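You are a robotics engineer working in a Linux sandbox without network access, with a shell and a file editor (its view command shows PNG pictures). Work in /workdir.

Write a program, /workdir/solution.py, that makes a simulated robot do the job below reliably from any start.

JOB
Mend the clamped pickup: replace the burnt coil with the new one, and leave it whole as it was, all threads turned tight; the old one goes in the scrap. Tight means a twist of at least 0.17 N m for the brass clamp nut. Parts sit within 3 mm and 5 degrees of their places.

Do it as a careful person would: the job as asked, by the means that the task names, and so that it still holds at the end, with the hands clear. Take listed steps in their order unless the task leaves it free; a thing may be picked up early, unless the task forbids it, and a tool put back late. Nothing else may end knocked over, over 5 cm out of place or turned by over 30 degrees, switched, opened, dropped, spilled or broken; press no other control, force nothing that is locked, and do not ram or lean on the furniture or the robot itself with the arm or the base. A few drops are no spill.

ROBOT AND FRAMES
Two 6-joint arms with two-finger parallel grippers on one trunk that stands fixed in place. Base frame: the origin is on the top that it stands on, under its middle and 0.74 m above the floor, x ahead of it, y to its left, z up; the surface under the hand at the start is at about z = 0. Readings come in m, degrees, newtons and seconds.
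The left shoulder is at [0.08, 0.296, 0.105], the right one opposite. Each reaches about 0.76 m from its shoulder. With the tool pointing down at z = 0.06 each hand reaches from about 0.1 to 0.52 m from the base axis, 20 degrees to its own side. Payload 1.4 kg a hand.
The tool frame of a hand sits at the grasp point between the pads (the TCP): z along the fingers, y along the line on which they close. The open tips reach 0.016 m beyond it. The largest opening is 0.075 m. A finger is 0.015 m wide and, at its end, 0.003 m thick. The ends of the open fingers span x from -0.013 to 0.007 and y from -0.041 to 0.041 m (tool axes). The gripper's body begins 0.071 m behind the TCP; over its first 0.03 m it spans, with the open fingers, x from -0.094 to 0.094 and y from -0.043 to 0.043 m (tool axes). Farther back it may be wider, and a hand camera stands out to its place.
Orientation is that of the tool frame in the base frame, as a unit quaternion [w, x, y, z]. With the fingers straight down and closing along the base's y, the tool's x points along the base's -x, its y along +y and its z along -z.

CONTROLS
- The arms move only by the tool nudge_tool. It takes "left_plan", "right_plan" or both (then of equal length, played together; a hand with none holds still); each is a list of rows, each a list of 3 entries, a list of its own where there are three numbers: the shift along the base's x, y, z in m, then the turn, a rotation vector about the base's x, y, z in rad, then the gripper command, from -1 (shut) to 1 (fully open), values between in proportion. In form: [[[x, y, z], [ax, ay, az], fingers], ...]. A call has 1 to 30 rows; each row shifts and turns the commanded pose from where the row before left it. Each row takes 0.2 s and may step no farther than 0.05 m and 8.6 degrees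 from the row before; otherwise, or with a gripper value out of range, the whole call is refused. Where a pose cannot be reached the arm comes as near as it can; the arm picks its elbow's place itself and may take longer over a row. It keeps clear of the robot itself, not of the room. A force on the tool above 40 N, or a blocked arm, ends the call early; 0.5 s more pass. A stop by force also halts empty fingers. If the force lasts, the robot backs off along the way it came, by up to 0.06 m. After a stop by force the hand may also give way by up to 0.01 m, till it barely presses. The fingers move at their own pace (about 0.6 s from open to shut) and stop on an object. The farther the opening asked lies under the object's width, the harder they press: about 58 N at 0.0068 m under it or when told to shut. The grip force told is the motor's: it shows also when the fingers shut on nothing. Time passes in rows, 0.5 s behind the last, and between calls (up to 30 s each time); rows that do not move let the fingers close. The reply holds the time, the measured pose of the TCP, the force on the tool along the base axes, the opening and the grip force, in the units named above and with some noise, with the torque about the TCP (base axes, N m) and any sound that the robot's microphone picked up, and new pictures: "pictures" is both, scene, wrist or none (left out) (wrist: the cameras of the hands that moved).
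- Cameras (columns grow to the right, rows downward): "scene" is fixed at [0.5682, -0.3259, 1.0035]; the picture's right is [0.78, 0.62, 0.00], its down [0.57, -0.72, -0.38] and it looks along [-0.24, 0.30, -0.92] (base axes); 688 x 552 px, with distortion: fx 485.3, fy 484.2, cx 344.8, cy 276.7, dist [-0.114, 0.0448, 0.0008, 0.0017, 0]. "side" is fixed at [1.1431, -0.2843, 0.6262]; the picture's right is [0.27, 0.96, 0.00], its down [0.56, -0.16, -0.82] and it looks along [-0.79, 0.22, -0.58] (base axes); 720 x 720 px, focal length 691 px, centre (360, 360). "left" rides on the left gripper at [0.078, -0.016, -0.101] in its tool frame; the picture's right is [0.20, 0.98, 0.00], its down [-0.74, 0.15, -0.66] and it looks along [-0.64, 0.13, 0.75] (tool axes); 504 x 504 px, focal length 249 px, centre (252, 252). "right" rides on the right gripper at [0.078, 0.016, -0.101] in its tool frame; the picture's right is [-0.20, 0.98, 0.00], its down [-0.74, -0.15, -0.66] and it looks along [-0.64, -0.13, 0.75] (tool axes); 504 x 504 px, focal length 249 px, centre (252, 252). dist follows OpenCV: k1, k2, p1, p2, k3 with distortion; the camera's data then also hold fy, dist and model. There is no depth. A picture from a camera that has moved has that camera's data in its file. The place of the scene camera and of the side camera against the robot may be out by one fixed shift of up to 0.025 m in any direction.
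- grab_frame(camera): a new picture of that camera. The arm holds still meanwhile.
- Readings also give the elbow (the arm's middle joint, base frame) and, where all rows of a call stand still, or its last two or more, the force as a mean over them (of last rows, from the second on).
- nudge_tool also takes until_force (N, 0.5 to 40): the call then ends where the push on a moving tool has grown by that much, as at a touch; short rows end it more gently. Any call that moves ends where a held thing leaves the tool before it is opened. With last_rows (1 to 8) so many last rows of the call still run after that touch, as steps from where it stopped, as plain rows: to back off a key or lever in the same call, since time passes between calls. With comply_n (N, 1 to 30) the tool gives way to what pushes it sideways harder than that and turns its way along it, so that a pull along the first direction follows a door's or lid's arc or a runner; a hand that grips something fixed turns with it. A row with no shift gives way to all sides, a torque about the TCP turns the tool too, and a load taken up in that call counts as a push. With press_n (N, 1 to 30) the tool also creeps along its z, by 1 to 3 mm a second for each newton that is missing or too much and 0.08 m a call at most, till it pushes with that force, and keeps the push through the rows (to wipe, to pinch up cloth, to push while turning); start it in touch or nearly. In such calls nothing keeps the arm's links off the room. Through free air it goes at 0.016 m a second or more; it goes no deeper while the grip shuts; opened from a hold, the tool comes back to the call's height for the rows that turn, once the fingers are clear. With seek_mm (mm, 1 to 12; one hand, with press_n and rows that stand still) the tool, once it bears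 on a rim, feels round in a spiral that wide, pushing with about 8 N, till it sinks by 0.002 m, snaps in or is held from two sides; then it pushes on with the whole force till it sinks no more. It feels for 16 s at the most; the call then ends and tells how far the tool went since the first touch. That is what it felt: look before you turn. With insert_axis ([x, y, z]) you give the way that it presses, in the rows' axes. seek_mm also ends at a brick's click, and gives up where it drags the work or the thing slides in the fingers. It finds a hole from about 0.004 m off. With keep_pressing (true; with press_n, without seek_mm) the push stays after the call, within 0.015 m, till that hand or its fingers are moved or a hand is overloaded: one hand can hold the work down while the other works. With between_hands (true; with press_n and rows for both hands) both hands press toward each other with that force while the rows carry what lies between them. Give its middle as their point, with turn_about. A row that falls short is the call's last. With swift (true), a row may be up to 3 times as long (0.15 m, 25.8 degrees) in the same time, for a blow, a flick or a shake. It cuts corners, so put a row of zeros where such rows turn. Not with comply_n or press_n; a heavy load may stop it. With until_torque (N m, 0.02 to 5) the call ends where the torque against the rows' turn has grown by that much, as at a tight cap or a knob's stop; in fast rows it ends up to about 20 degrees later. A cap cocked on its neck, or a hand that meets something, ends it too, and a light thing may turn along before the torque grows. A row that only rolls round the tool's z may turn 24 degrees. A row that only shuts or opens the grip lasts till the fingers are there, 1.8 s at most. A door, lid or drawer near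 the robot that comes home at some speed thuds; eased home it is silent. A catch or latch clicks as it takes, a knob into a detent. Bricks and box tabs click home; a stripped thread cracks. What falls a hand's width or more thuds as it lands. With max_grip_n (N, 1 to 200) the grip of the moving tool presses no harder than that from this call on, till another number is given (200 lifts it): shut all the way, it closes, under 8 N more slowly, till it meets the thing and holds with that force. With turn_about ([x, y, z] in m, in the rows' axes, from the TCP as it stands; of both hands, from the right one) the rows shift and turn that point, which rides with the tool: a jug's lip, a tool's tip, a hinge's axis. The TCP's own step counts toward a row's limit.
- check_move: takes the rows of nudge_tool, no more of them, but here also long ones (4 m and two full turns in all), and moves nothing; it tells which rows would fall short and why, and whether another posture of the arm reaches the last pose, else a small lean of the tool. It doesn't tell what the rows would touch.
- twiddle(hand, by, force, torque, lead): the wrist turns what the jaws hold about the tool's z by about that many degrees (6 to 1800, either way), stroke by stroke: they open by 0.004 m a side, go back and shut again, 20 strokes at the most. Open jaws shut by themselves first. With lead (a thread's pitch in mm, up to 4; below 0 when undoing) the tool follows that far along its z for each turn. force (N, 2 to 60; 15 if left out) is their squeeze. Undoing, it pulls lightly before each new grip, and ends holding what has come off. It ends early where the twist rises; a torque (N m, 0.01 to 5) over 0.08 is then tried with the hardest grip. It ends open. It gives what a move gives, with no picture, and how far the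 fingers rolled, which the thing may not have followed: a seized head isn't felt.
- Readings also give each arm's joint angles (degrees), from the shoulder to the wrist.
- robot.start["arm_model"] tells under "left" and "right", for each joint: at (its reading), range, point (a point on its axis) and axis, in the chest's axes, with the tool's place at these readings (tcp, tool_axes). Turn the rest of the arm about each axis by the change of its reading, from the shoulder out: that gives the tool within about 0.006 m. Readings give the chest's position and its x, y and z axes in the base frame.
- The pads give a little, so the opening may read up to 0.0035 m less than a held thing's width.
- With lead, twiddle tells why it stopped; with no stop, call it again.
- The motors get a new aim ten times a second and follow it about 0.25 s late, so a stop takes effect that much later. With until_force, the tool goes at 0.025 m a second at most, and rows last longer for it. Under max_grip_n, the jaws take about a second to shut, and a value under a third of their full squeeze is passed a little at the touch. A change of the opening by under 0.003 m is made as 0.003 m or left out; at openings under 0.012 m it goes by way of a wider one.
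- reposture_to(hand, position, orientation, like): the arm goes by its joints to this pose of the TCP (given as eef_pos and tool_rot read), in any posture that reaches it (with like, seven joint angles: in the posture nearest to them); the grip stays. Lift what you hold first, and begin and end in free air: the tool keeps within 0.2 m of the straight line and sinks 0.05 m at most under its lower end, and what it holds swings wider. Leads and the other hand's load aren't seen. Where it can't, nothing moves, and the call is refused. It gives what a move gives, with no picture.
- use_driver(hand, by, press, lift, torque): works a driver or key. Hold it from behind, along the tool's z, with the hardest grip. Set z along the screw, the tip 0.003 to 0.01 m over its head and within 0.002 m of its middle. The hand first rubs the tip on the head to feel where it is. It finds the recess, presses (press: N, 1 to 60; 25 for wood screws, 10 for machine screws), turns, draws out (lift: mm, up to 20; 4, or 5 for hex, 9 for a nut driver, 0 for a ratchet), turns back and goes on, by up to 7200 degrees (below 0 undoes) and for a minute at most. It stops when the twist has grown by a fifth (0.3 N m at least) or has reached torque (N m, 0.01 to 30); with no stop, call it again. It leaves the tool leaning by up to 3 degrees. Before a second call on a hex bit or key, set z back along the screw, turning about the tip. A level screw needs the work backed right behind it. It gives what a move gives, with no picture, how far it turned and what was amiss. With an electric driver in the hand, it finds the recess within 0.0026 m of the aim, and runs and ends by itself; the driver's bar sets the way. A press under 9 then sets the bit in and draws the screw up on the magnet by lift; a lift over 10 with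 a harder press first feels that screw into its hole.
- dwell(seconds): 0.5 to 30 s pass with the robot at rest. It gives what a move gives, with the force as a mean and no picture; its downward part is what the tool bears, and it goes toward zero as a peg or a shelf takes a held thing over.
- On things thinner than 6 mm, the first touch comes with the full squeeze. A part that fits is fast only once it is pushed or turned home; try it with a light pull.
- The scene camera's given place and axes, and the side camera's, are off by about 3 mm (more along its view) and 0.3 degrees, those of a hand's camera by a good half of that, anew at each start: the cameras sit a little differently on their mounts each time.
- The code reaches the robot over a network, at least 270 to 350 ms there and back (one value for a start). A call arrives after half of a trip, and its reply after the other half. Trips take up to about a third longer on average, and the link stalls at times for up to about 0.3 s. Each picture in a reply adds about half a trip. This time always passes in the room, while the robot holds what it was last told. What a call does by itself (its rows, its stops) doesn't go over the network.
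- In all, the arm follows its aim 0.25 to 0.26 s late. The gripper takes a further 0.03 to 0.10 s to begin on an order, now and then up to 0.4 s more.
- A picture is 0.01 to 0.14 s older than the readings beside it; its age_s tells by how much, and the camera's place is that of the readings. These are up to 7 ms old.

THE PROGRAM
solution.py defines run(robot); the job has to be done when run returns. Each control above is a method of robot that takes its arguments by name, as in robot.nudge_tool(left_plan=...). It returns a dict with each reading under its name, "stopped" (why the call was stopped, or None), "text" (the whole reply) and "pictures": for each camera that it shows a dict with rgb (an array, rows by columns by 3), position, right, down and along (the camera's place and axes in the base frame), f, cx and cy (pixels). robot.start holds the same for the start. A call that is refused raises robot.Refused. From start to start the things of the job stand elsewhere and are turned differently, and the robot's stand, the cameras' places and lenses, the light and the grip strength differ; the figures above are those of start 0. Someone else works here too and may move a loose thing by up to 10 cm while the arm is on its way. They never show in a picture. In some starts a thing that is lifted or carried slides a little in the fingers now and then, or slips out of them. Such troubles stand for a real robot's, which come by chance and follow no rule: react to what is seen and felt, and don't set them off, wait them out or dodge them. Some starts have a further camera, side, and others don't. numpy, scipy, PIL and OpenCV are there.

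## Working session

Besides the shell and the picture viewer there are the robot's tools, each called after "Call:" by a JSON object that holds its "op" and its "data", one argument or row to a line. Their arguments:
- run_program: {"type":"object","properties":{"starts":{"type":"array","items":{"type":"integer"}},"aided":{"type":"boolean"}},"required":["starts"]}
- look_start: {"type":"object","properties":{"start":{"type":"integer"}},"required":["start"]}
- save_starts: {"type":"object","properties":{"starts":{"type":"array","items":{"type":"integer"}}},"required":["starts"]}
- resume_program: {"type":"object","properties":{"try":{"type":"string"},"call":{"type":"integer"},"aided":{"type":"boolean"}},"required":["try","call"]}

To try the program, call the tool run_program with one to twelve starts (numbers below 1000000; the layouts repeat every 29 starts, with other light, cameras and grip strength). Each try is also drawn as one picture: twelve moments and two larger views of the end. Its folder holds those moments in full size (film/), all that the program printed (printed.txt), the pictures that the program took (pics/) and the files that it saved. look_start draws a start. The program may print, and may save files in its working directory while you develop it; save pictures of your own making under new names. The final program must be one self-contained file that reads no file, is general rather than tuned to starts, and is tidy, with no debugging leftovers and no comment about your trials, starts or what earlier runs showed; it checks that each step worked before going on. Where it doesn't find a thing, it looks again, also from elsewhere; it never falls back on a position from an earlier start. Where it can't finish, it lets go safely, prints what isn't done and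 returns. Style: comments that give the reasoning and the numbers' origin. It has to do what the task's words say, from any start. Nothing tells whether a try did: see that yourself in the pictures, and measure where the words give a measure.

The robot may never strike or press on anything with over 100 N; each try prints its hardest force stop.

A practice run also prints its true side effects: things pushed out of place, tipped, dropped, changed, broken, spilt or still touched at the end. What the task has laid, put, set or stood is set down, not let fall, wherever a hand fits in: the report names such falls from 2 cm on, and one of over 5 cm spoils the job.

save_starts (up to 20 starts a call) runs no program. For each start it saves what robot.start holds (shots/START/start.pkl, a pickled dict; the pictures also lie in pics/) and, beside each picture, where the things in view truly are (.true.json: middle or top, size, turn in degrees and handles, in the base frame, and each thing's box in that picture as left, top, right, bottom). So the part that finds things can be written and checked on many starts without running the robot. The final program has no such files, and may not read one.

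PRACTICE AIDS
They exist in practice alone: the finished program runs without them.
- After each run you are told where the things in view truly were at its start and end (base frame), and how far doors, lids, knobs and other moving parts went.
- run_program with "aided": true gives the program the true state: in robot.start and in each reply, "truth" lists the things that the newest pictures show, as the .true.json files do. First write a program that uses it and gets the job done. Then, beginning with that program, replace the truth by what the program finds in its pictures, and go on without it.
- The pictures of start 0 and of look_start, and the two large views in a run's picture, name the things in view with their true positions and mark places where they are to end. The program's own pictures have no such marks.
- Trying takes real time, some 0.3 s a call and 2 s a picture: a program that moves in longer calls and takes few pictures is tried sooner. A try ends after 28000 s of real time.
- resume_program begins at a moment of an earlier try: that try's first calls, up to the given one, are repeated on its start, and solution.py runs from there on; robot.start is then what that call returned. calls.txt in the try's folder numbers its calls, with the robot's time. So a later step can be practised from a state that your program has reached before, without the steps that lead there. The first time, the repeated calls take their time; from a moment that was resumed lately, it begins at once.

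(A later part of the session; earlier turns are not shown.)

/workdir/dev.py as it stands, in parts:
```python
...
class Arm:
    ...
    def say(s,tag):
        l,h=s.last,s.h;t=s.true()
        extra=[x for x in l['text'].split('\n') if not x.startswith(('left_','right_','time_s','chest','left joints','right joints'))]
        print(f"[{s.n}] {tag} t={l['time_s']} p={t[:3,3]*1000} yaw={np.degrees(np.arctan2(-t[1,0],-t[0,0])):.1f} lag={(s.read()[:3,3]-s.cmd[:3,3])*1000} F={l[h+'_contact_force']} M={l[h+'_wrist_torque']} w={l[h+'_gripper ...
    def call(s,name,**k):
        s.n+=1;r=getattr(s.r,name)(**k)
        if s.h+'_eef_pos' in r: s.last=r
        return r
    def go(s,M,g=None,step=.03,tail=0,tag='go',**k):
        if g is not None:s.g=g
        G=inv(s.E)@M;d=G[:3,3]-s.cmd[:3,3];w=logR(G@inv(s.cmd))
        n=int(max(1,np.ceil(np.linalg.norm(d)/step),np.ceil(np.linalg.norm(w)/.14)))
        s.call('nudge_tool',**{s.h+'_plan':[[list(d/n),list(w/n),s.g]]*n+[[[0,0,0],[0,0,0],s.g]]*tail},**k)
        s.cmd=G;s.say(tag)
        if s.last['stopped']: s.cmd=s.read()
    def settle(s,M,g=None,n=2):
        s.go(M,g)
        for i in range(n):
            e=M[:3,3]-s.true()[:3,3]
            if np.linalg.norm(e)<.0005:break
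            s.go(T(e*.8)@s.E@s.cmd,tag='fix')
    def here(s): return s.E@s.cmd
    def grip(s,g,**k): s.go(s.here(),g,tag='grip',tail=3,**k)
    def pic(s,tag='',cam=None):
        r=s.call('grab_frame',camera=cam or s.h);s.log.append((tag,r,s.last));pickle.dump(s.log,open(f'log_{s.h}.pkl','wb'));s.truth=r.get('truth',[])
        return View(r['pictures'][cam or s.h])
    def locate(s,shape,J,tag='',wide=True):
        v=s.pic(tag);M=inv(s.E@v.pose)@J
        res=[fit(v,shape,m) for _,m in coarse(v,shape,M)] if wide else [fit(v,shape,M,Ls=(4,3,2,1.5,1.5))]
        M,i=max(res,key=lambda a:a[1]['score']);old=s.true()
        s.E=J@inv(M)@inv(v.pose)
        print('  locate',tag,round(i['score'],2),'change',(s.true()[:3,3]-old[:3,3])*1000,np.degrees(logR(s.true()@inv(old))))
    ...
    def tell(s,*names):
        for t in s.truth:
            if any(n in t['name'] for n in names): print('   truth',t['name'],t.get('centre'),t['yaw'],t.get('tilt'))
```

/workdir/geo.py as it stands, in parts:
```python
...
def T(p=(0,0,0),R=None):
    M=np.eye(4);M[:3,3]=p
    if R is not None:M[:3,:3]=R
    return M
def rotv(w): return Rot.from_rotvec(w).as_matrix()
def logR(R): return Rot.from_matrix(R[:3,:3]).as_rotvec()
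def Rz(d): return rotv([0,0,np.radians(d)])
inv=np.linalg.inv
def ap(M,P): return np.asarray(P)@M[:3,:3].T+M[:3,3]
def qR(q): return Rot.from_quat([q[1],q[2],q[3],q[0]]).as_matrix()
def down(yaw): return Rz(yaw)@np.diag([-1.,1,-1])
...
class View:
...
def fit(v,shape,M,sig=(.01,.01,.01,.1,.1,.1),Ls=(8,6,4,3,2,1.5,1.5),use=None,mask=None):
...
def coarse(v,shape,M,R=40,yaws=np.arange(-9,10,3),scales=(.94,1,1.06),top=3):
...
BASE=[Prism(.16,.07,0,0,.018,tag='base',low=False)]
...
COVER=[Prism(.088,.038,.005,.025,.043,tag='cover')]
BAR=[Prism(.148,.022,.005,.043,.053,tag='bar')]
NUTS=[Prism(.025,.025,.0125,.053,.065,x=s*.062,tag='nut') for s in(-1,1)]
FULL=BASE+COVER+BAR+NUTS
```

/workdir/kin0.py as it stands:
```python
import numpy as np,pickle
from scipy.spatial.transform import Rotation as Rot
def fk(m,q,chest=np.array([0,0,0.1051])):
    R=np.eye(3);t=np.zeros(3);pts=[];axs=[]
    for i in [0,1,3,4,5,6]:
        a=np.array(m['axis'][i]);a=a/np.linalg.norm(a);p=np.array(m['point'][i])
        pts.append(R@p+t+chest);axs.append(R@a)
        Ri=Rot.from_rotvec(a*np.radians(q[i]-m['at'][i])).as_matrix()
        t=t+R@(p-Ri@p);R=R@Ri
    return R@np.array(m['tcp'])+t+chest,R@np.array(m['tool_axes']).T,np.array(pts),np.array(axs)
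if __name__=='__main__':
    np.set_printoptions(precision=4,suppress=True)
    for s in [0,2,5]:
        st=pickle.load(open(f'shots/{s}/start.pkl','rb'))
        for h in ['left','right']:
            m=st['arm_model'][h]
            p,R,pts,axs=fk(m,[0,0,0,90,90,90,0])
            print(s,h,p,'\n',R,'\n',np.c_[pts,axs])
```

Call:
{"op": "run_program", "data": {
  "starts": [2,17,25,15],
  "aided": true
}}

```text
start 2: the program ran to its end; ended at 85 s after 70 calls; force stops 0; side effects: none; picture: runs/007_start2/film.png
truly, at the start (base frame, m): potting jig middle [0.302, 0.216, 0.033], turned -119.0 degrees; magnet plate middle [0.302, 0.216, 0.028], turned -119.0 degrees; new coil middle [0.243, 0.061, 0.016], turned 139.0 degrees; cream pickup cover middle [0.302, 0.216, 0.034], turned -119.0 degrees; blue clamp bar middle [0.302, 0.216, 0.048], turned -119.0 degrees; brass clamp nut middle [0.332, 0.27, 0.059], turned -119.0 degrees; brass clamp nut middle [0.272, 0.162, 0.059], turned -119.0 degrees; scrap top [0.369, -0.284, 0.004], turned -115.0 degrees; scrap tray middle [0.369, -0.284, 0.013], turned -115.0 degrees; pickup leaflet middle [0.609, 0.078, 0.133], turned -85.0 degrees; coil board middle [0.294, -0.022, 0.005], turned -89.0 degrees; blue cloth middle [0.366, 0.643, 0.019], its own corners [[0.316, 0.63, 0.001], [0.378, 0.555, 0.001], [0.385, 0.576, 0.063], [0.406, 0.781, 0.001]], 24% lying open
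truly, at the end (base frame, m): potting jig middle [0.302, 0.216, 0.033], turned -119.0 degrees; magnet plate middle [0.302, 0.216, 0.028], turned -119.0 degrees; new coil middle [0.243, 0.061, 0.016], turned 139.0 degrees; cream pickup cover middle [0.302, 0.216, 0.034], turned -119.0 degrees; blue clamp bar middle [0.302, 0.216, 0.048], turned -119.0 degrees; brass clamp nut middle [0.332, 0.27, 0.059], turned -119.0 degrees; brass clamp nut middle [0.272, 0.162, 0.059], turned -119.0 degrees; scrap top [0.369, -0.284, 0.004], turned -115.0 degrees; scrap tray middle [0.369, -0.284, 0.013], turned -115.0 degrees; coil board middle [0.294, -0.022, 0.005], turned -89.0 degrees; pickup leaflet middle [0.609, 0.078, 0.133], turned -85.0 degrees; blue cloth middle [0.366, 0.643, 0.019], its own corners [[0.316, 0.63, 0.001], [0.378, 0.555, 0.001], [0.385, 0.576, 0.063], [0.406, 0.781, 0.001]], 24% lying open

start 17: the program ran to its end; ended at 81 s after 70 calls; force stops 0; side effects: none; picture: runs/007_start17/film.png
truly, at the start (base frame, m): potting jig middle [0.266, -0.18, 0.033], turned -23.0 degrees; magnet plate middle [0.266, -0.18, 0.028], turned -23.0 degrees; new coil middle [0.403, -0.053, 0.016], turned 124.0 degrees; cream pickup cover middle [0.266, -0.18, 0.034], turned -23.0 degrees; blue clamp bar middle [0.266, -0.18, 0.048], turned -23.0 degrees; brass clamp nut middle [0.209, -0.155, 0.059], turned -23.0 degrees; brass clamp nut middle [0.323, -0.204, 0.059], turned -23.0 degrees; scrap top [0.78, 0.054, 0.004], turned 0.0 degrees; pickup leaflet middle [0.398, 0.34, 0.133], turned -6.0 degrees; coil board middle [0.528, 0.004, 0.005], turned 1.0 degrees; scrap tray middle [0.78, 0.054, 0.013], turned 0.0 degrees
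truly, at the end (base frame, m): potting jig middle [0.266, -0.18, 0.033], turned -23.0 degrees; magnet plate middle [0.266, -0.18, 0.028], turned -23.0 degrees; new coil middle [0.403, -0.053, 0.016], turned 124.0 degrees; cream pickup cover middle [0.266, -0.18, 0.034], turned -23.0 degrees; blue clamp bar middle [0.266, -0.18, 0.048], turned -23.0 degrees; brass clamp nut middle [0.209, -0.155, 0.059], turned -23.0 degrees; brass clamp nut middle [0.323, -0.204, 0.059], turned -23.0 degrees; scrap top [0.78, 0.054, 0.004], turned 0.0 degrees; pickup leaflet middle [0.398, 0.34, 0.133], turned -6.0 degrees; coil board middle [0.528, 0.004, 0.005], turned 1.0 degrees; scrap tray middle [0.78, 0.054, 0.013], turned 0.0 degrees

start 25: the program ran to its end; ended at 89 s after 70 calls; force stops 0; side effects: none; picture: runs/007_start25/film.png
truly, at the start (base frame, m): potting jig middle [0.238, 0.297, 0.033], turned -124.0 degrees; magnet plate middle [0.238, 0.297, 0.028], turned -124.0 degrees; new coil middle [0.271, -0.211, 0.016], turned 102.0 degrees; cream pickup cover middle [0.238, 0.297, 0.034], turned -124.0 degrees; blue clamp bar middle [0.238, 0.297, 0.048], turned -124.0 degrees; brass clamp nut middle [0.272, 0.348, 0.059], turned -124.0 degrees; brass clamp nut middle [0.203, 0.245, 0.059], turned -124.0 degrees; scrap top [0.354, -0.369, 0.004], turned -55.0 degrees; scrap tray middle [0.354, -0.369, 0.013], turned -55.0 degrees; coil board middle [0.305, -0.11, 0.005], turned -96.0 degrees; blue cloth middle [0.366, 0.543, 0.019], its own corners [[0.316, 0.53, 0.001], [0.378, 0.455, 0.001], [0.385, 0.476, 0.063], [0.406, 0.681, 0.001]], 24% lying open; pickup leaflet middle [0.607, 0.009, 0.133], turned -94.0 degrees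; grey t-shirt middle [0.115, 0.556, 0.041], its own corners (two of the hem, then the upper outer ends) [[-0.021, 0.6, 0.002], [0.115, 0.574, 0.001], [0.029, 0.479, 0.003], [0.045, 0.635, 0.001]], the middle of its top edge [0.254, 0.547, 0.009], 13% lying open
truly, at the end (base frame, m): potting jig middle [0.238, 0.297, 0.033], turned -124.0 degrees; magnet plate middle [0.238, 0.297, 0.028], turned -124.0 degrees; new coil middle [0.271, -0.211, 0.016], turned 102.0 degrees; cream pickup cover middle [0.238, 0.297, 0.034], turned -124.0 degrees; blue clamp bar middle [0.238, 0.297, 0.048], turned -124.0 degrees; brass clamp nut middle [0.272, 0.348, 0.059], turned -124.0 degrees; brass clamp nut middle [0.203, 0.245, 0.059], turned -124.0 degrees; scrap top [0.354, -0.369, 0.004], turned -55.0 degrees; scrap tray middle [0.354, -0.369, 0.013], turned -55.0 degrees; coil board middle [0.305, -0.11, 0.005], turned -96.0 degrees; blue cloth middle [0.366, 0.543, 0.019], its own corners [[0.316, 0.53, 0.001], [0.378, 0.455, 0.001], [0.385, 0.476, 0.063], [0.406, 0.681, 0.001]], 24% lying open; grey t-shirt middle [0.115, 0.556, 0.041], its own corners (two of the hem, then the upper outer ends) [[-0.021, 0.6, 0.002], [0.115, 0.574, 0.001], [0.029, 0.479, 0.003], [0.045, 0.635, 0.001]], the middle of its top edge [0.254, 0.547, 0.009], 13% lying open; pickup leaflet middle [0.607, 0.009, 0.133], turned -94.0 degrees

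start 15: the program ran to its end; ended at 76 s after 70 calls; force stops 0; side effects: none; picture: runs/007_start15/film.png
truly, at the start (base frame, m): potting jig middle [0.304, -0.177, 0.033], turned 48.0 degrees; magnet plate middle [0.304, -0.177, 0.028], turned 48.0 degrees; new coil middle [0.454, 0.004, 0.016], turned 71.0 degrees; cream pickup cover middle [0.304, -0.177, 0.034], turned 48.0 degrees; blue clamp bar middle [0.304, -0.177, 0.048], turned 48.0 degrees; brass clamp nut middle [0.263, -0.223, 0.059], turned 48.0 degrees; brass clamp nut middle [0.346, -0.131, 0.059], turned 48.0 degrees; scrap top [0.782, 0.051, 0.004], turned 4.0 degrees; pickup leaflet middle [0.441, 0.325, 0.133], turned -11.0 degrees; coil board middle [0.53, -0.005, 0.005], turned 0.0 degrees; scrap tray middle [0.782, 0.051, 0.013], turned 4.0 degrees
truly, at the end (base frame, m): potting jig middle [0.304, -0.177, 0.033], turned 48.0 degrees; magnet plate middle [0.304, -0.177, 0.028], turned 48.0 degrees; new coil middle [0.454, 0.004, 0.016], turned 71.0 degrees; cream pickup cover middle [0.304, -0.177, 0.034], turned 48.0 degrees; blue clamp bar middle [0.304, -0.177, 0.048], turned 48.0 degrees; brass clamp nut middle [0.263, -0.223, 0.059], turned 48.0 degrees; brass clamp nut middle [0.346, -0.131, 0.059], turned 48.0 degrees; scrap top [0.782, 0.051, 0.004], turned 4.0 degrees; pickup leaflet middle [0.441, 0.325, 0.133], turned -11.0 degrees; coil board middle [0.53, -0.005, 0.005], turned 0.0 degrees; scrap tray middle [0.782, 0.051, 0.013], turned 4.0 degrees
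```

```bash
ls /workdir/runs
```

```text
003_start2
004_start2
005_start2
006_start2
007_start15
007_start17
007_start2
007_start25
```

```bash
cd /workdir; cat > t2.py <<'E'
from geo import *
from kin0 import fk
import pickle,sys
D={}
for s in [2,17,25,15]:
    R=f'runs/007_start{s}/';J,h,st=pickle.load(open(R+'meta.pkl','rb'));L=pickle.load(open(R+f'log_{h}.pkl','rb'));out=[]
    for tag,r,last in L:
        v=View(r['pictures'][h]);M=inv(v.pose)@J
        M,i=max([fit(v,FULL,m) for _,m in coarse(v,FULL,M,top=2)],key=lambda a:a[1]['score'])
        out.append(dict(tag=tag,M=M,H=i['H'],score=i['score'],cam=v.pose,q=last[h+'_joint angles'],p=np.array(last[h+'_eef_pos']),R=qR(last[h+'_tool_rot'])))
    D[s]=(J,h,st['arm_model'][h],out)
pickle.dump(D,open('cal.pkl','wb'))
E
python3 t2.py; cat > t3.py <<'E'
from geo import *
from kin0 import fk
import pickle,sys
from scipy.optimize import least_squares
D=pickle.load(open('cal.pkl','rb'))
for s,(J,h,m,O) in D.items():
    print(s,h,'scores',np.array([o['score'] for o in O]).min(),'fk err',np.max([np.linalg.norm(fk(m,o['q'])[0]-o['p']) for o in O]))
    O=[o for o in O if o['score']>.6]
    for o in O: _,_,o['pts'],o['axs']=fk(m,o['q'])
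    def res(x):
        out=[]
        for o in O:
            E=np.eye(4)
            for p,a,d in zip(o['pts'],o['axs'],x[:6]): E=E@T(p)@T(R=rotv(a*np.radians(d)))@T(-p)
            C=E@o['cam']@T(x[6:9]/1000,rotv(np.radians(x[9:12])))
            Ct=J@T([x[12]/1000,x[13]/1000,0],Rz(x[14]))@inv(o['M'])
            tcp=ap(inv(o['cam']),o['p'])
            out.append(np.r_[(ap(Ct,tcp)-ap(C,tcp))*1000,np.degrees(logR(Ct@inv(C)))])
        return np.array(out)
    f=lambda x:np.r_[(res(x)/[.5,.5,.5,.3,.3,.3]).ravel(),x/np.r_[[3]*6,[1.5]*3,[.2]*3,.3,.3,.3]]
    x=least_squares(f,np.zeros(15),loss='soft_l1').x
    r=res(x);print(x);print(' rms',r.std(0),'raw mean',res(x*0).mean(0),'raw std',res(x*0).std(0))
    if s in(2,17):
        for o,a in list(zip(O,r))[:21]: print('  ',o['tag'],round(o['score'],2),a,np.array(o['q'])[[0,1,3,4,5,6]])
E
python3 t3.py
```

```text
2 left scores 0.7735583684950773 fk err 0.0006717879107619119
[-0.96  0.83 -0.73  1.88  0.44 -0.51 -1.31  1.1   2.24  0.49  0.15  0.23  0.12 -3.68  0.47]
 rms [0.64 1.17 0.93 0.48 0.44 0.29] raw mean [ 1.87  4.29 -0.98  1.27  2.07 -0.08] raw std [1.   1.34 1.03 0.73 0.66 0.28]
   roll 0.81 [ 0.13  0.36 -0.04 -0.33  0.11 -0.21] [ 18.9   6.8 104.5  68.9  89.7  -0.4]
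   roll 0.8 [-0.15  0.07 -0.26  0.66 -0.05  0.52] [ 25.7   3.8 107.7  68.7  89.9 -42.9]
   roll 0.89 [ 0.23  0.09 -1.    0.81  0.37  0.57] [ 29.   -3.6 115.   68.8  89.9 -89.8]
   roll 0.81 [-0.67 -1.45 -0.15  0.59 -0.15  0.12] [ 26.    3.3 108.1  68.5  90.  -43.8]
   roll 0.82 [-0.11  0.   -0.02 -0.25  0.06 -0.28] [ 19.1   6.5 104.6  68.8  90.   -0.4]
   roll 0.91 [ 0.86 -1.05 -0.85  0.09  0.8  -0.29] [ 12.4   3.9 107.5  68.9  90.   42.8]
   roll 0.9 [-0.28 -1.29 -1.59  0.23  1.01  0.04] [  9.2  -3.6 115.   68.7  90.   89.6]
   roll 0.87 [ 0.49  0.45 -0.3  -0.04  0.62  0.04] [ 12.4   3.5 108.   68.5  89.9  43.7]
   roll 0.8 [ 0.31  1.05  0.11 -0.26 -0.07  0.21] [ 19.1   6.5 104.7  68.7  90.    0.4]
   hyst 0.77 [-0.13 -0.29  0.9  -0.22 -0.16 -0.15] [ 18.6   8.1 101.7  69.8  90.   -0.4]
   hyst 0.81 [ 0.04  1.25  0.2  -0.06 -0.02  0.1 ] [ 19.2   6.5 103.8  69.8  90.   -0.2]
   hyst 0.83 [-0.1   1.55 -0.31 -0.34 -0.08 -0.06] [ 19.7   4.3 106.1  69.7  90.    0.3]
   hyst 0.83 [-0.37 -0.3   0.35 -0.13 -0.1  -0.18] [ 19.1   6.1 104.1  69.7  90.    0. ]
   hyst 0.8 [-0.17 -0.25  0.06 -0.1  -0.04 -0.11] [ 17.2   5.7 104.5  69.7  90.1  -1.7]
   hyst 0.82 [ 0.15  1.1   0.08 -0.11 -0.09  0.06] [ 19.    6.1 103.9  69.8  90.   -0.5]
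   hyst 0.82 [ 0.41  1.36  0.52 -0.5  -0.03 -0.06] [ 20.9   7.  102.9  69.8  90.    1.5]
   hyst 0.81 [-0.05 -0.02  0.19 -0.22 -0.03 -0.18] [ 19.2   6.5 103.5  69.9  90.    0.2]
   hyst 0.81 [ 0.02  0.23  0.18 -0.03 -0.1  -0.09] [ 19.2   6.4 101.6  72.   90.    0.2]
   hyst 0.83 [-0.37  0.82  0.27 -0.14 -0.05 -0.05] [ 19.3   6.4 103.5  70.   90.    0.2]
   hyst 0.78 [-0.1   0.89  0.39 -0.1  -0.07 -0.04] [ 19.3   6.4 105.5  67.9  90.    0.2]
   hyst 0.83 [ 0.16  0.36 -0.12 -0.19 -0.03 -0.09] [ 19.3   6.4 103.9  69.8  90.    0.2]
17 right scores 0.7059800664451827 fk err 0.0005756443892841491
[-1.3   0.51  0.07  0.17 -0.87  0.8   0.25  1.59 -2.07 -0.06 -0.02 -0.03 -0.09  0.02 -0.89]
 rms [1.21 1.16 0.9  0.59 0.55 0.23] raw mean [ 0.46 -2.47  0.73  0.28  0.91 -1.22] raw std [1.7  1.18 1.05 0.6  0.54 0.26]
   roll 0.79 [-0.56 -0.76  1.64  0.06 -0.19 -0.11] [ 30.4   2.9 108.2  69.2  89.8   0. ]
   roll 0.86 [-0.17  1.61 -1.33 -1.11  0.13  0.19] [ 22.9  -0.2 111.6  68.5  89.8  42.3]
   roll 0.74 [ 0.5   1.78 -0.38 -0.71  0.52 -0.1 ] [ 19.5  -7.6 118.6  68.7  89.8  88.7]
   roll 0.84 [ 1.04  0.35 -0.99 -0.95  0.31 -0.24] [ 22.8  -0.1 111.5  68.7  89.8  43.1]
   roll 0.79 [ 0.23 -1.32  0.01  0.46  0.04  0.05] [ 29.9   2.7 108.6  68.7  89.8   0.1]
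   roll 0.76 [-0.9  -0.06 -0.44 -0.5  -0.72 -0.38] [ 37.4   0.2 111.3  68.7  89.9 -42.3]
   roll 0.85 [-1.13  0.66 -1.94 -1.01 -0.66 -0.45] [ 40.9  -7.7 118.5  69.1  89.9 -88.8]
   roll 0.78 [-1.38  0.81 -0.64 -0.39 -0.44  0.16] [ 37.4  -0.1 111.5  68.8  89.9 -43.3]
   roll 0.78 [-0.34 -0.28  1.2   0.17 -0.26  0.11] [ 30.3   2.8 108.6  68.7  90.   -0.5]
   hyst 0.81 [ 0.29 -0.    0.23  0.61  0.13  0.38] [ 29.4   4.3 105.8  69.8  90.   -0.8]
   hyst 0.84 [ 0.4  -1.1   0.2   0.35  0.02  0.03] [ 30.1   2.7 107.4  69.9  90.   -0.4]
   hyst 0.79 [-0.09 -1.58  1.23  0.09 -0.17 -0.2 ] [ 31.1   1.1 109.3  69.8  90.    0.5]
   hyst 0.82 [-0.29 -0.28  0.06  0.55 -0.07  0.28] [ 30.1   2.6 107.7  69.8  90.    0. ]
   hyst 0.81 [ 0.95 -0.92 -0.08  0.42 -0.01  0.09] [ 31.9   3.6 106.4  69.9  90.    1.3]
   hyst 0.82 [ 0.08 -0.12 -0.25  0.45  0.05  0.36] [ 30.3   2.8 107.5  69.8  90.    0.2]
   hyst 0.87 [ 0.06 -0.17 -0.17  0.45  0.14  0.33] [ 28.4   1.8 108.5  69.9  90.   -1.7]
   hyst 0.84 [ 0.62 -1.3   0.07  0.5  -0.06  0.04] [ 30.2   2.6 107.5  69.9  90.   -0.4]
   hyst 0.85 [ 0.61 -1.72 -0.19  0.59 -0.04  0.02] [ 30.3   2.5 105.7  72.   90.   -0.3]
   hyst 0.81 [-0.11 -1.19  1.3   0.27 -0.07 -0.02] [ 30.3   2.5 107.4  70.1  90.   -0.2]
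   hyst 0.82 [-0.24 -0.55  0.53  0.24 -0.04  0.06] [ 30.1   2.9 109.3  67.9  90.   -0.2]
   hyst 0.85 [ 0.26 -0.55  0.05  0.48  0.    0.22] [ 30.1   2.8 107.4  69.9  90.   -0.3]
25 left scores 0.7704626334519573 fk err 0.0005034733406101882
[-0.56  0.46 -0.84  1.57  1.86  2.45 -0.34  0.18 -0.16  0.62  0.27  0.22  0.4  -3.3   0.09]
 rms [0.8  1.03 0.92 0.55 0.58 0.25] raw mean [-0.37  4.19  2.27  1.94  1.53  2.88] raw std [1.1  1.63 1.58 0.75 1.07 0.29]
15 right scores 0.3124042879019908 fk err 0.0006456195576111087
[-2.67  1.91 -0.38  2.42 -0.8   2.86  1.63  1.26 -6.03 -0.47 -0.22 -0.35 -6.21  0.26 -2.65]
 rms [1.27 0.89 0.74 0.42 0.83 0.36] raw mean [-0.48 -6.77  1.26 -1.39  3.2  -2.72] raw std [1.53 3.06 1.92 0.6  0.67 0.39]
```

```bash
cd /workdir; cat > solution.py <<'E'
import sys;sys.path.insert(0,'/workdir')
from dev import *
import time
def run(robot):
    a=Arm(robot,'left');J=T([.302,.216,0],Rz(-119))
    S=BASE+COVER+BAR+NUTS[1:]
    a.locate(S,J)
    a.go(T([0,0,.01])@a.here())
    a.go(T([.36,.36,.1],down(20)));a.go(T([.36,.36,.035],down(20)));a.pic('nut held')
    a.go(T([.36,.36,.012],down(20)),until_force=4,step=.004);a.pic('nut down')
    a.grip(0);a.go(T([.36,.36,.05],down(20)));a.pic('nut lies');a.tell('nut')
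    a.go(T([.36,.36,.1],down(20)))
    N=ap(J,[.062,0,0]);az=-33
    a.go(T(N+[0,0,.1],down(az)));a.locate(S,J)
    a.settle(T(N+[0,0,.085],down(az-100)),g=-.05);a.locate(S,J);Ea=a.E
    a.settle(T(N+[0,0,.085],down(az)));a.locate(S,J);Em=a.E
    a.settle(T(N+[0,0,.085],down(az+100)));a.locate(S,J);Eb=a.E
    def path(y0,y1,z0,z1,n,g):
        rows=[]
        for f in (np.arange(n)+1)/n:
            y=y0+(y1-y0)*f;M=T(N+[0,0,z0+(z1-z0)*f],down(az+y));u=y/100
            G=[inv(E)@M for E in (Ea,Em,Eb)];w=[u*(u-1)/2,1-u*u,u*(u+1)/2]
            p=sum(k*x[:3,3] for k,x in zip(w,G));R=rotv(sum(k*logR(x@inv(G[1])) for k,x in zip(w,G)))@G[1][:3,:3]
            rows.append([list(p-a.cmd[:3,3]),list(logR(R@a.cmd[:3,:3].T)),g]);a.cmd=T(p,R)
        return rows
    z=.072
    a.call('nudge_tool',left_plan=path(100,-100,.085,.085,25,-.05));a.E=Ea
    a.settle(T(N+[0,0,z],down(az-100)))
    for i in range(12):
        Z=[[0,0,0],[0,0,0]]
        t=time.time()
        a.call('nudge_tool',left_plan=[Z+[-1]]+path(-100,100,z,z+.00055,25,-1),max_grip_n=25);z+=.00055;a.E=Eb;a.say('turn')
        a.call('nudge_tool',left_plan=[Z+[-.05]]+path(100,-100,z,z,25,-.05));a.E=Ea
        if i%3==2: a.say('back');a.locate(BASE+COVER+BAR,J);a.tell('nut');a.E=Ea;print(time.time()-t)
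    a.grip(-1);a.go(T([0,0,.02])@a.here());a.pic();a.tell('nut')
E
```

```text
(no output)
```

Call:
{"op": "resume_program", "data": {
  "try": "runs/006_start2",
  "call": 45,
  "aided": true
}}

```text
start 2: the program ran to its end; ended at 479 s after 60 calls; force stops 0; side effects: pk nut1 is still touched; picture: runs/008_start2/film.png
truly, at the start (base frame, m): potting jig middle [0.302, 0.216, 0.033], turned -119.0 degrees; magnet plate middle [0.302, 0.216, 0.028], turned -119.0 degrees; new coil middle [0.243, 0.061, 0.016], turned 139.0 degrees; cream pickup cover middle [0.302, 0.216, 0.034], turned -119.0 degrees; blue clamp bar middle [0.302, 0.216, 0.048], turned -119.0 degrees; brass clamp nut middle [0.332, 0.27, 0.059], turned -119.0 degrees; brass clamp nut middle [0.272, 0.162, 0.059], turned -119.0 degrees; scrap top [0.369, -0.284, 0.004], turned -115.0 degrees; scrap tray middle [0.369, -0.284, 0.013], turned -115.0 degrees; pickup leaflet middle [0.609, 0.078, 0.133], turned -85.0 degrees; coil board middle [0.294, -0.022, 0.005], turned -89.0 degrees; blue cloth middle [0.366, 0.643, 0.019], its own corners [[0.316, 0.63, 0.001], [0.378, 0.555, 0.001], [0.385, 0.576, 0.063], [0.406, 0.781, 0.001]], 24% lying open
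truly, at the end (base frame, m): potting jig middle [0.302, 0.216, 0.033], turned -119.0 degrees; magnet plate middle [0.302, 0.216, 0.028], turned -119.0 degrees; new coil middle [0.243, 0.061, 0.016], turned 139.0 degrees; cream pickup cover middle [0.302, 0.216, 0.034], turned -119.0 degrees; blue clamp bar middle [0.302, 0.216, 0.048], turned -119.0 degrees; brass clamp nut middle [0.36, 0.355, 0.006], turned 112.0 degrees; brass clamp nut middle [0.271, 0.162, 0.084], turned 150.0 degrees; scrap top [0.369, -0.284, 0.004], turned -115.0 degrees; scrap tray middle [0.369, -0.284, 0.013], turned -115.0 degrees; coil board middle [0.294, -0.022, 0.005], turned -89.0 degrees; pickup leaflet middle [0.609, 0.078, 0.133], turned -85.0 degrees
[ 0.85  2.05 -0.77] F=[3.9, -1.4, -1.6] M=[0.16, 0.09, -0.05] w=0.0239 gf=24.6
[39] turn t=376.8 p=[273.18 164.53  74.03] yaw=66.8 lag=[ 1.28  2.74 -0.72] F=[3.4, -1.8, -2.3] M=[0.08, 0.07, -0.05] w=0.0223 gf=23.9
[41] turn t=389.5 p=[273.   164.52  74.44] yaw=66.7 lag=[ 1.1   2.73 -0.87] F=[4.5, -2.5, -1.5] M=[0.15, 0.01, -0.08] w=0.0239 gf=25.1
[42] back t=396.1 p=[270.81 162.05  76.3 ] yaw=-132.7 lag=[-1.15  0.33  0.97] F=[1.5, -1.0, -0.9] M=[0.02, -0.01, 0.02] w=0.0361 gf=0.1
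  locate  0.9 change [ 0.84 -1.42 -0.68] [0.59 0.5  0.13]
   truth brass clamp nut [0.36, 0.355, 0.006] 112.0 0
   truth brass clamp nut [0.272, 0.162, 0.062] 17.0 0
7.863942384719849
[44] turn t=403.6 p=[273.03 164.61  75.14] yaw=66.4 lag=[ 1.13  2.81 -0.72] F=[-1.7, -0.7, -4.9] M=[0.01, -0.14, -0.04] w=0.0223 gf=23.7
[46] turn t=416.3 p=[272.66 163.69  75.64] yaw=66.7 lag=[ 0.76  1.9  -0.77] F=[4.1, -3.0, -2.3] M=[0.07, 0.11, -0.01] w=0.0239 gf=24.6
[48] turn t=429.2 p=[272.38 163.58  76.05] yaw=66.7 lag=[ 0.49  1.79 -0.92] F=[3.5, -1.3, -0.1] M=[0.07, 0.22, -0.04] w=0.0223 gf=23.9
[49] back t=435.4 p=[270.63 161.99  77.7 ] yaw=-132.5 lag=[-1.33  0.26  0.72] F=[0.4, -0.8, 0.4] M=[0.02, -0.05, 0.01] w=0.0352 gf=0.1
  locate  0.88 change [ 0.9  -1.72 -0.73] [0.6  0.55 0.21]
   truth brass clamp nut [0.36, 0.355, 0.006] 112.0 0
   truth brass clamp nut [0.272, 0.162, 0.064] -90.0 0
8.283794164657593
[51] turn t=442.9 p=[272.64 163.96  77.25] yaw=66.7 lag=[ 0.71  2.17 -0.27] F=[3.8, -1.4, -1.9] M=[0.12, 0.1, -0.04] w=0.0239 gf=25.3
[53] turn t=455.8 p=[272.5  163.13  78.44] yaw=66.5 lag=[0.54 1.36 0.39] F=[3.1, -0.2, 0.3] M=[-0.03, 0.02, -0.02] w=0.0225 gf=24.9
[55] turn t=468.5 p=[272.07 163.39  79.77] yaw=66.7 lag=[0.07 1.65 1.14] F=[3.6, -1.0, -0.5] M=[0.05, 0.02, -0.02] w=0.0237 gf=24.5
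[56] back t=474.7 p=[270.96 162.51  79.62] yaw=-132.8 lag=[-1.    0.78  0.97] F=[-1.1, 1.9, -2.2] M=[0.02, -0.04, 0.06] w=0.0359 gf=0.1
  locate  0.92 change [ 0.88 -1.31 -0.44] [0.45 0.47 0.21]
   truth brass clamp nut [0.36, 0.355, 0.006] 112.0 0
   truth brass clamp nut [0.272, 0.162, 0.065] 149.0 0
7.6155805587768555
[58] grip t=477.7 p=[270.85 162.32  79.41] yaw=-132.9 lag=[-1.1   0.58  0.77] F=[-0.4, 1.1, -0.5] M=[0.0, 0.02, -0.04] w=0.0235 gf=23.7
[59] go t=478.8 p=[270.55 162.28  98.24] yaw=-132.9 lag=[-1.39  0.49 -0.41] F=[-1.3, 1.5, -2.1] M=[-0.02, -0.03, -0.02] w=0.0235 gf=24.1
   truth brass clamp nut [0.36, 0.355, 0.006] 112.0 0
   truth brass clamp nut [0.271, 0.162, 0.084] 150.0 0
```

```bash
cd /workdir; head -n 32 $(ls -d runs/* | tail -1)/printed.txt
```

```text
  locate  0.92 change [ 0.87  4.02 -2.18] [-0.1   1.21  0.14]
[2] go t=275.5 p=[332.18 270.84  96.75] yaw=19.4 lag=[-1.09 -0.58  0.2 ] F=[0.5, 1.0, -2.1] M=[0.03, -0.04, -0.06] w=0.0239 gf=26.2
[3] go t=277.1 p=[359.3  362.31 102.72] yaw=20.2 lag=[-0.76  2.31  2.71] F=[-2.6, -0.4, -1.6] M=[0.04, -0.04, 0.0] w=0.0239 gf=26.9
[4] go t=278.6 p=[358.51 359.9   36.72] yaw=19.9 lag=[-1.53 -0.1   1.69] F=[0.4, 0.3, 0.5] M=[0.01, 0.04, -0.01] w=0.0239 gf=26.1
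[6] go t=281.2 p=[358.35 360.86  15.32] yaw=19.9 lag=[-1.71  0.86  3.29] F=[-0.1, 0.0, 2.3] M=[0.03, 0.01, 0.03] w=0.0239 gf=26.4
[8] grip t=283.5 p=[358.55 360.36  15.22] yaw=19.8 lag=[-1.51  0.36  3.19] F=[0.3, 0.1, 1.2] M=[0.01, 0.03, -0.01] w=0.038 gf=0.0
[9] go t=284.8 p=[359.   360.62  50.51] yaw=19.9 lag=[-1.01  0.62  0.49] F=[0.4, -0.1, -1.9] M=[-0.07, -0.02, 0.01] w=0.038 gf=0.1
   truth brass clamp nut [0.36, 0.355, 0.006] 112.0 0
   truth brass clamp nut [0.272, 0.162, 0.059] -119.0 0
[11] go t=286.5 p=[360.05 360.41 100.3 ] yaw=19.9 lag=[0.04 0.41 0.31] F=[0.3, 0.4, -0.5] M=[0.03, -0.04, 0.02] w=0.038 gf=0.0
[12] go t=289.0 p=[271.53 160.3  101.13] yaw=-32.4 lag=[-0.44 -1.48  1.12] F=[-2.7, 1.1, -1.1] M=[-0.04, 0.01, 0.04] w=0.038 gf=0.1
  locate  0.88 change [0.42 4.27 0.78] [ 0.97  0.35 -0.46]
[14] go t=293.2 p=[271.43 162.    86.88] yaw=-133.0 lag=[-0.57  0.25  1.86] F=[1.8, -2.1, 1.0] M=[0.0, 0.0, 0.01] w=0.035 gf=0.0
[15] fix t=294.3 p=[271.5  161.51  85.87] yaw=-133.0 lag=[-0.92 -0.05  2.35] F=[0.8, -0.6, 1.0] M=[0.02, 0.03, 0.01] w=0.035 gf=0.1
[16] fix t=295.3 p=[271.07 162.03  84.79] yaw=-133.0 lag=[-1.7   0.25  1.94] F=[1.3, 0.0, -0.1] M=[0.04, 0.0, 0.04] w=0.035 gf=0.1
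  locate  0.87 change [ 1.85  1.39 -0.95] [ 1.67 -0.67  0.45]
[18] go t=299.5 p=[271.65 162.74  85.73] yaw=-33.5 lag=[-0.3   1.    0.68] F=[1.0, -0.7, 0.0] M=[0.02, -0.02, -0.04] w=0.035 gf=0.1
[19] fix t=300.6 p=[271.15 162.35  85.42] yaw=-33.5 lag=[-1.04  1.4   0.92] F=[-0.3, 0.4, 0.4] M=[0.01, 0.01, 0.02] w=0.035 gf=0.1
[20] fix t=301.6 p=[271.45 162.15  85.5 ] yaw=-33.5 lag=[-1.38  1.67  1.32] F=[-1.5, 0.8, -0.4] M=[0.01, 0.02, 0.02] w=0.035 gf=0.1
  locate  0.86 change [-0.87 -1.57  0.29] [-1.26  0.65 -0.5 ]
[22] go t=305.9 p=[270.77 160.38  85.68] yaw=66.6 lag=[-1.18 -1.38  0.68] F=[1.4, -1.5, 0.6] M=[-0.02, 0.01, -0.01] w=0.035 gf=0.0
[23] fix t=306.9 p=[271.58 161.18  85.68] yaw=66.8 lag=[-1.32 -1.69  1.23] F=[0.6, -0.7, -0.2] M=[0.0, 0.0, 0.03] w=0.035 gf=0.0
[24] fix t=308.1 p=[271.67 161.59  85.19] yaw=66.8 lag=[-1.52 -1.76  1.28] F=[0.9, 0.8, 0.5] M=[0.03, 0.0, -0.03] w=0.035 gf=0.1
  locate  0.69 change [-1.32 -1.93 -3.82] [0.1  1.33 0.45]
[27] go t=315.7 p=[269.78 160.84  74.36] yaw=-132.8 lag=[-2.2  -0.83  2.36] F=[0.6, -0.1, 1.1] M=[0.01, 0.04, 0.0] w=0.035 gf=0.0
[28] fix t=316.8 p=[270.93 162.76  71.72] yaw=-132.7 lag=[-2.76  0.31  1.55] F=[-1.6, 1.3, -0.9] M=[0.0, 0.01, 0.02] w=0.035 gf=0.1
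[29] fix t=317.9 p=[271.52 162.18  71.19] yaw=-132.7 lag=[-2.97  0.49  0.79] F=[-0.2, -0.3, 1.9] M=[-0.01, -0.01, 0.04] w=0.035 gf=0.1
[30] turn t=324.3 p=[272.71 163.81  70.63] yaw=66.7 lag=[ 0.87  1.99 -1.92] F=[4.7, -1.3, -4.5] M=[0.08, 0.12, -0.06] w=0.0223 gf=24.1
[32] turn t=337.3 p=[272.79 163.58  72.23] yaw=66.6 lag=[ 0.89  1.78 -0.87] F=[3.2, -1.2, -2.4] M=[0.0, 0.05, -0.04] w=0.0239 gf=24.3
[34] turn t=350.4 p=[273.12 164.46  72.83] yaw=66.3 lag=[ 1.22  2.67 -0.82] F=[2.0, -2.0, -3.5] M=[0.06, -0.11, 0.0] w=0.0223 gf=24.5
[35] back t=356.7 p=[271.08 161.94  74.39] yaw=-132.7 lag=[-0.88  0.2   0.72] F=[0.8, -1.1, 0.3] M=[0.0, 0.02, -0.02] w=0.0352 gf=0.1
  locate  0.88 change [ 0.7  -1.54 -0.87] [0.59 0.51 0.1 ]
```

```bash
cd /workdir; tail -2 runs/008_start2/calls.txt; cat > solution.py <<'E'
import sys;sys.path.insert(0,'/workdir')
from dev import *
import time
def run(robot):
    a=Arm(robot,'left');J=T([.302,.216,0],Rz(-119))
    S=BASE+COVER+BAR
    a.locate(S,J)
    def put(x,y,yaw,z,tag):
        a.go(T([x,y,.11],down(yaw)));a.go(T([x,y,z+.02],down(yaw)));a.pic(tag+' held')
        a.go(T([x,y,z-.006],down(yaw)),until_force=4,step=.004);a.pic(tag+' down')
        a.grip(.5);a.go(T([x,y,.06],down(yaw)));a.pic(tag+' lies');a.tell(tag)
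        a.go(T([x,y,.11],down(yaw)))
    def survey(S,tag):
        for y in (-90,-29,20,61):
            a.go(T(J[:3,3]+[0,0,.09],down(y)),g=1);a.locate(S,J,tag)
    def take(S,z,tag,g):
        a.settle(T(J[:3,3]+[0,0,z+.015],down(61)),g=g);a.locate(S,J,tag+' over',False)
        a.settle(T(J[:3,3]+[0,0,z],down(61)));a.locate(S,J,tag+' at',False)
        a.settle(T(J[:3,3]+[0,0,z],down(61)));a.grip(-1,max_grip_n=25);a.pic(tag+' gripped')
        for i in range(3): a.go(T([0,0,.008])@a.here(),step=.004);a.pic(tag+' up');a.tell(tag)
        a.go(T(J[:3,3]+[0,0,.11],down(61)));a.pic(tag+' high')
    a.go(T([.27,.16,.11],down(-40)))
    put(.31,.37,0,.017,'nut')
    survey(S,'nonuts');take(S,.0605,'bar',.1)
    put(.42,.22,61,.0175,'bar')
    S=BASE+COVER
    survey(S,'nobar');take(S,.044,'cover',.5)
    put(.22,.33,61,.019,'cover')
    survey(BASE,'nocover');a.tell('coil','plate');print(a.truth)
    take(BASE,.042,'burnt',.3)
    put(.2,.17,-29,.017,'burnt')
    survey(BASE,'nocoil');a.tell('coil','plate')
    for y in (-100,-41,0,49):
        a.go(T([.243,.061,.06],down(y)),g=1);a.pic('new')
E
```

```text
104 478.8 s nudge_tool
105 479.1 s grab_frame
```

Call:
{"op": "resume_program", "data": {
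  "try": "runs/008_start2",
  "call": 105,
  "aided": true
}}

```text
start 2: the program ran to its end; ended at 661 s after 140 calls; force stops 0; side effects: none; picture: runs/009_start2/film.png
truly, at the start (base frame, m): potting jig middle [0.302, 0.216, 0.033], turned -119.0 degrees; magnet plate middle [0.302, 0.216, 0.028], turned -119.0 degrees; new coil middle [0.243, 0.061, 0.016], turned 139.0 degrees; cream pickup cover middle [0.302, 0.216, 0.034], turned -119.0 degrees; blue clamp bar middle [0.302, 0.216, 0.048], turned -119.0 degrees; brass clamp nut middle [0.332, 0.27, 0.059], turned -119.0 degrees; brass clamp nut middle [0.272, 0.162, 0.059], turned -119.0 degrees; scrap top [0.369, -0.284, 0.004], turned -115.0 degrees; scrap tray middle [0.369, -0.284, 0.013], turned -115.0 degrees; pickup leaflet middle [0.609, 0.078, 0.133], turned -85.0 degrees; coil board middle [0.294, -0.022, 0.005], turned -89.0 degrees; blue cloth middle [0.366, 0.643, 0.019], its own corners [[0.316, 0.63, 0.001], [0.378, 0.555, 0.001], [0.385, 0.576, 0.063], [0.406, 0.781, 0.001]], 24% lying open
truly, at the end (base frame, m): potting jig middle [0.302, 0.216, 0.033], turned -119.0 degrees; magnet plate middle [0.302, 0.216, 0.028], turned -119.0 degrees; new coil middle [0.243, 0.061, 0.016], turned 139.0 degrees; cream pickup cover middle [0.22, 0.323, 0.009], turned -119.0 degrees; blue clamp bar middle [0.423, 0.217, 0.005], turned -119.0 degrees; brass clamp nut middle [0.36, 0.355, 0.006], turned 112.0 degrees; brass clamp nut middle [0.308, 0.355, 0.006], turned -76.0 degrees; burnt coil middle [0.207, 0.171, 0.017], turned 150.0 degrees; scrap top [0.369, -0.284, 0.004], turned -115.0 degrees; coil board middle [0.294, -0.022, 0.005], turned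 -89.0 degrees; scrap tray middle [0.369, -0.284, 0.013], turned -115.0 degrees; pickup leaflet middle [0.609, 0.078, 0.133], turned -85.0 degrees
aw=-28.0 lag=[ 4.2  -3.04 -0.65] F=[2.0, -1.7, -0.4] M=[-0.03, 0.03, 0.05] w=0.0294 gf=24.4
[117] go t=626.9 p=[202.65 167.71  38.09] yaw=-28.2 lag=[ 2.57 -2.3   1.24] F=[-0.6, -3.0, 8.2] M=[0.01, -0.17, -0.03] w=0.0294 gf=25.1
[119] go t=628.9 p=[201.17 168.71  33.26] yaw=-28.2 lag=[-0.09 -1.25 22.3 ] F=[-2.2, 0.8, -0.7] M=[0.02, 0.02, 0.01] w=0.0294 gf=24.7 stopped in row 3 (left hand): the force on the tool changed by as much as was asked; the commanded pose now lies on the row's line, as far along as the tool got
[121] grip t=631.3 p=[202.09 167.92  33.41] yaw=-28.4 lag=[ 0.9 -0.8  0.2] F=[-2.0, 1.8, -0.2] M=[0.02, 0.02, 0.02] w=0.0566 gf=0.0
[122] go t=632.4 p=[201.4  168.97  58.59] yaw=-29.3 lag=[ 1.47 -1.04 -1.33] F=[0.9, 0.4, -1.1] M=[-0.07, -0.01, 0.0] w=0.0566 gf=0.1
   truth burnt coil [0.207, 0.171, 0.017] 150.0 18
[124] go t=634.1 p=[202.82 169.48 108.39] yaw=-29.6 lag=[ 2.9  -0.54 -1.45] F=[-0.1, 0.6, -2.6] M=[-0.01, -0.01, -0.04] w=0.0566 gf=0.1
[125] go t=636.6 p=[303.49 216.9   90.45] yaw=-90.2 lag=[1.46 0.89 0.53] F=[-2.0, 1.5, -0.2] M=[0.02, -0.01, 0.02] w=0.075 gf=0.2
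  locate nocoil 0.87 change [-5.32  1.19  0.38] [ 1.36 -3.6  -0.24]
[127] go t=639.8 p=[305.18 215.13  89.89] yaw=-29.7 lag=[ 3.17 -0.88 -0.1 ] F=[1.9, -0.7, 0.9] M=[0.03, 0.01, -0.04] w=0.075 gf=0.0
  locate nocoil 0.95 change [3.99 0.46 1.19] [-0.91  2.26 -0.31]
[129] go t=642.7 p=[303.53 213.62  90.25] yaw=19.1 lag=[ 1.53 -2.38  0.33] F=[-0.2, -0.1, -1.3] M=[-0.01, 0.0, -0.02] w=0.075 gf=0.1
  locate nocoil 0.88 change [-0.04  0.34  0.78] [-0.8   1.42 -0.04]
[131] go t=645.5 p=[303.26 213.65  90.45] yaw=60.4 lag=[ 1.24 -2.34  0.51] F=[1.4, -0.5, 0.4] M=[-0.03, 0.03, -0.02] w=0.075 gf=0.0
  locate nocoil 0.93 change [-0.35 -0.69 -0.94] [-0.22  0.03  0.47]
   truth magnet plate [0.302, 0.216, 0.028] -119.0 0
   truth new coil [0.243, 0.061, 0.016] 139.0 0
   truth burnt coil [0.207, 0.171, 0.017] 150.0 18
   truth coil board [0.294, -0.022, 0.005] -89.0 0
[133] go t=651.2 p=[245.21  61.    61.73] yaw=-100.2 lag=[ 2.11 -0.02  1.86] F=[-1.3, 2.2, -2.1] M=[0.01, 0.03, 0.02] w=0.075 gf=0.1
[135] go t=654.2 p=[244.91  60.09  59.95] yaw=-41.9 lag=[ 1.91 -0.92  0.06] F=[-0.9, 1.6, -1.0] M=[0.01, 0.01, -0.04] w=0.075 gf=0.0
[137] go t=656.8 p=[245.59  60.58  59.61] yaw=-0.7 lag=[ 2.61 -0.42 -0.24] F=[2.4, -2.9, 0.8] M=[0.0, 0.02, 0.0] w=0.075 gf=0.0
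[139] go t=659.8 p=[244.7   60.98  59.86] yaw=48.0 lag=[ 1.71 -0.02 -0.04] F=[2.0, -2.2, -0.2] M=[0.01, -0.04, 0.01] w=0.075 gf=0.0
```

```bash
cd /workdir; grep -E "grip|truth|locate|stop|sound|name" $(ls -d runs/* | tail -1)/printed.txt | cut -c1-1500 | sed -e 's/ M=.*w=/ w=/' | grep -v "^\[{"; grep -o "{'name': 'burnt[^}]*}" $(ls -d runs/* | tail -1)/printed.txt
```

```text
  locate  0.9 change [ 2.25  8.62 -0.9 ] [2.5  0.52 0.27]
[6] go t=489.7 p=[309.08 370.46  26.07] yaw=-0.4 lag=[-1.05  1.12 15.03] F=[-2.2, -0.2, 0.3] w=0.0232 gf=22.6 stopped in row 5 (left hand): the force on the tool changed by as much as was asked; the commanded pose now lies on the row's line, as far along as the tool got
[8] grip t=492.1 p=[309.08 370.16  26.26] yaw=-0.2 lag=[ 0.  -0.3  0.2] F=[0.0, 0.4, 0.0] w=0.0564 gf=0.1
   truth brass clamp nut [0.36, 0.355, 0.006] 112.0 0
   truth brass clamp nut [0.308, 0.355, 0.006] -76.0 0
  locate nonuts 0.89 change [-2.31 -5.29 -3.19] [ 0.   -0.12  0.45]
  locate nonuts 0.82 change [2.27 1.53 0.48] [-1.82  1.4  -0.88]
  locate nonuts 0.88 change [-0.1  -0.48 -0.09] [0.07 0.76 0.02]
  locate nonuts 0.94 change [-1.49  0.83 -2.13] [-0.55 -0.39  0.64]
  locate bar over 0.87 change [ 1.01 -0.05  0.66] [ 0.03  0.67 -0.18]
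  locate bar at 0.82 change [ 0.52 -1.   -0.26] [ 0.17  0.02 -0.08]
[30] grip t=520.4 p=[301.58 216.83  60.53] yaw=61.7 lag=[ 0.12 -0.56  0.9 ] F=[-0.7, 0.1, 0.0] w=0.0214 gf=23.8
   truth blue clamp bar [0.301, 0.216, 0.054] -119.0 0
   truth blue clamp bar [0.302, 0.216, 0.064] -119.0 0
   truth blue clamp bar [0.301, 0.216, 0.07] -119.0 0
[45] grip t=536.1 p=[420.84 219.85  12.84] yaw=61.5 lag=[ 0.77 -0.15  1.38] F=[0.1, 0.5, 0.0] w=0.0566 gf=0.0
   truth blue clamp bar [0.423, 0.217, 0.005] -119.0 0
  locate nobar 0.9 change [-0.41 -0.23  0.7 ] [ 2.42 -0.83  0.5 ]
  locate nobar 0.91 change [ 0.6  -1.01  0.97] [-0.76  0.7  -0.78]
  locate nobar 0.92 change [-0.19  0.86 -1.03] [-0.89  0.18 -0.25]
  locate nobar 0.94 change [-1.36  0.36 -1.3 ] [-0.31 -0.27  0.08]
  locate cover over 0.9 change [ 1.29 -0.86  0.28] [-0.04  0.06  0.1 ]
  locate cover at 0.83 change [ 0.71 -0.31 -0.19] [-0.05  0.08  0.12]
[68] grip t=567.1 p=[302.19 216.    46.04] yaw=61.6 lag=[ 0.24 -1.2   1.25] F=[1.5, -0.8, 0.0] w=0.0373 gf=22.4
   truth cream pickup cover [0.302, 0.216, 0.04] -119.0 0
   truth cream pickup cover [0.301, 0.216, 0.049] -119.0 0
   truth cream pickup cover [0.301, 0.216, 0.056] -119.0 0
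[81] go t=580.5 p=[218.47 330.38  25.8 ] yaw=60.9 lag=[-2.15  0.55 12.7 ] F=[-0.1, 0.9, -0.7] w=0.0373 gf=23.3 stopped in row 6 (left hand): the force on the tool changed by as much as was asked; the commanded pose now lies on the row's line, as far along as the tool got
[83] grip t=583.3 p=[218.88 330.78  25.98] yaw=61.1 lag=[0.4 0.4 0.2] F=[-0.7, -0.6, 0.0] w=0.0564 gf=0.1
   truth cream pickup cover [0.22, 0.323, 0.009] -119.0 0
  locate nocover 0.91 change [-3.79  1.97  1.64] [ 1.23 -2.63  0.51]
  locate nocover 0.98 change [ 3.08 -0.38  0.63] [-1.    1.53 -0.6 ]
  locate nocover 0.89 change [0.82 1.01 0.94] [-1.09  2.09 -0.05]
  locate nocover 0.97 change [-0.72 -0.54 -1.34] [-0.32 -0.27  0.4 ]
   truth magnet plate [0.302, 0.216, 0.028] -119.0 0
   truth new coil [0.243, 0.061, 0.016] 139.0 0
   truth burnt coil [0.302, 0.216, 0.032] -119.0 0
   truth coil board [0.294, -0.022, 0.005] -89.0 0
  locate burnt over 0.83 change [ 1.18 -0.09 -1.07] [ 0.31 -0.12  0.14]
  locate burnt at 0.78 change [ 0.44 -0.55 -0.15] [ 0.21 -0.11 -0.01]
[106] grip t=614.5 p=[302.07 216.08  42.35] yaw=61.6 lag=[ 2.37 -1.55 -0.84] F=[2.6, -0.5, 1.0] w=0.0294 gf=24.6
   truth burnt coil [0.302, 0.216, 0.039] -119.0 0
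   truth burnt coil [0.301, 0.216, 0.047] -119.0 0
   truth burnt coil [0.301, 0.216, 0.055] -119.0 0
[119] go t=628.9 p=[201.17 168.71  33.26] yaw=-28.2 lag=[-0.09 -1.25 22.3 ] F=[-2.2, 0.8, -0.7] w=0.0294 gf=24.7 stopped in row 3 (left hand): the force on the tool changed by as much as was asked; the commanded pose now lies on the row's line, as far along as the tool got
[121] grip t=631.3 p=[202.09 167.92  33.41] yaw=-28.4 lag=[ 0.9 -0.8  0.2] F=[-2.0, 1.8, -0.2] w=0.0566 gf=0.0
   truth burnt coil [0.207, 0.171, 0.017] 150.0 18
  locate nocoil 0.87 change [-5.32  1.19  0.38] [ 1.36 -3.6  -0.24]
  locate nocoil 0.95 change [3.99 0.46 1.19] [-0.91  2.26 -0.31]
  locate nocoil 0.88 change [-0.04  0.34  0.78] [-0.8   1.42 -0.04]
  locate nocoil 0.93 change [-0.35 -0.69 -0.94] [-0.22  0.03  0.47]
   truth magnet plate [0.302, 0.216, 0.028] -119.0 0
   truth new coil [0.243, 0.061, 0.016] 139.0 0
   truth burnt coil [0.207, 0.171, 0.017] 150.0 18
   truth coil board [0.294, -0.022, 0.005] -89.0 0
{'name': 'burnt coil', 'centre': [0.302, 0.216, 0.032], 'size': [0.079, 0.03, 0.013], 'yaw': -119.0, 'tilt': 0, 'foot_top_z': [0.025, 0.038]}
```

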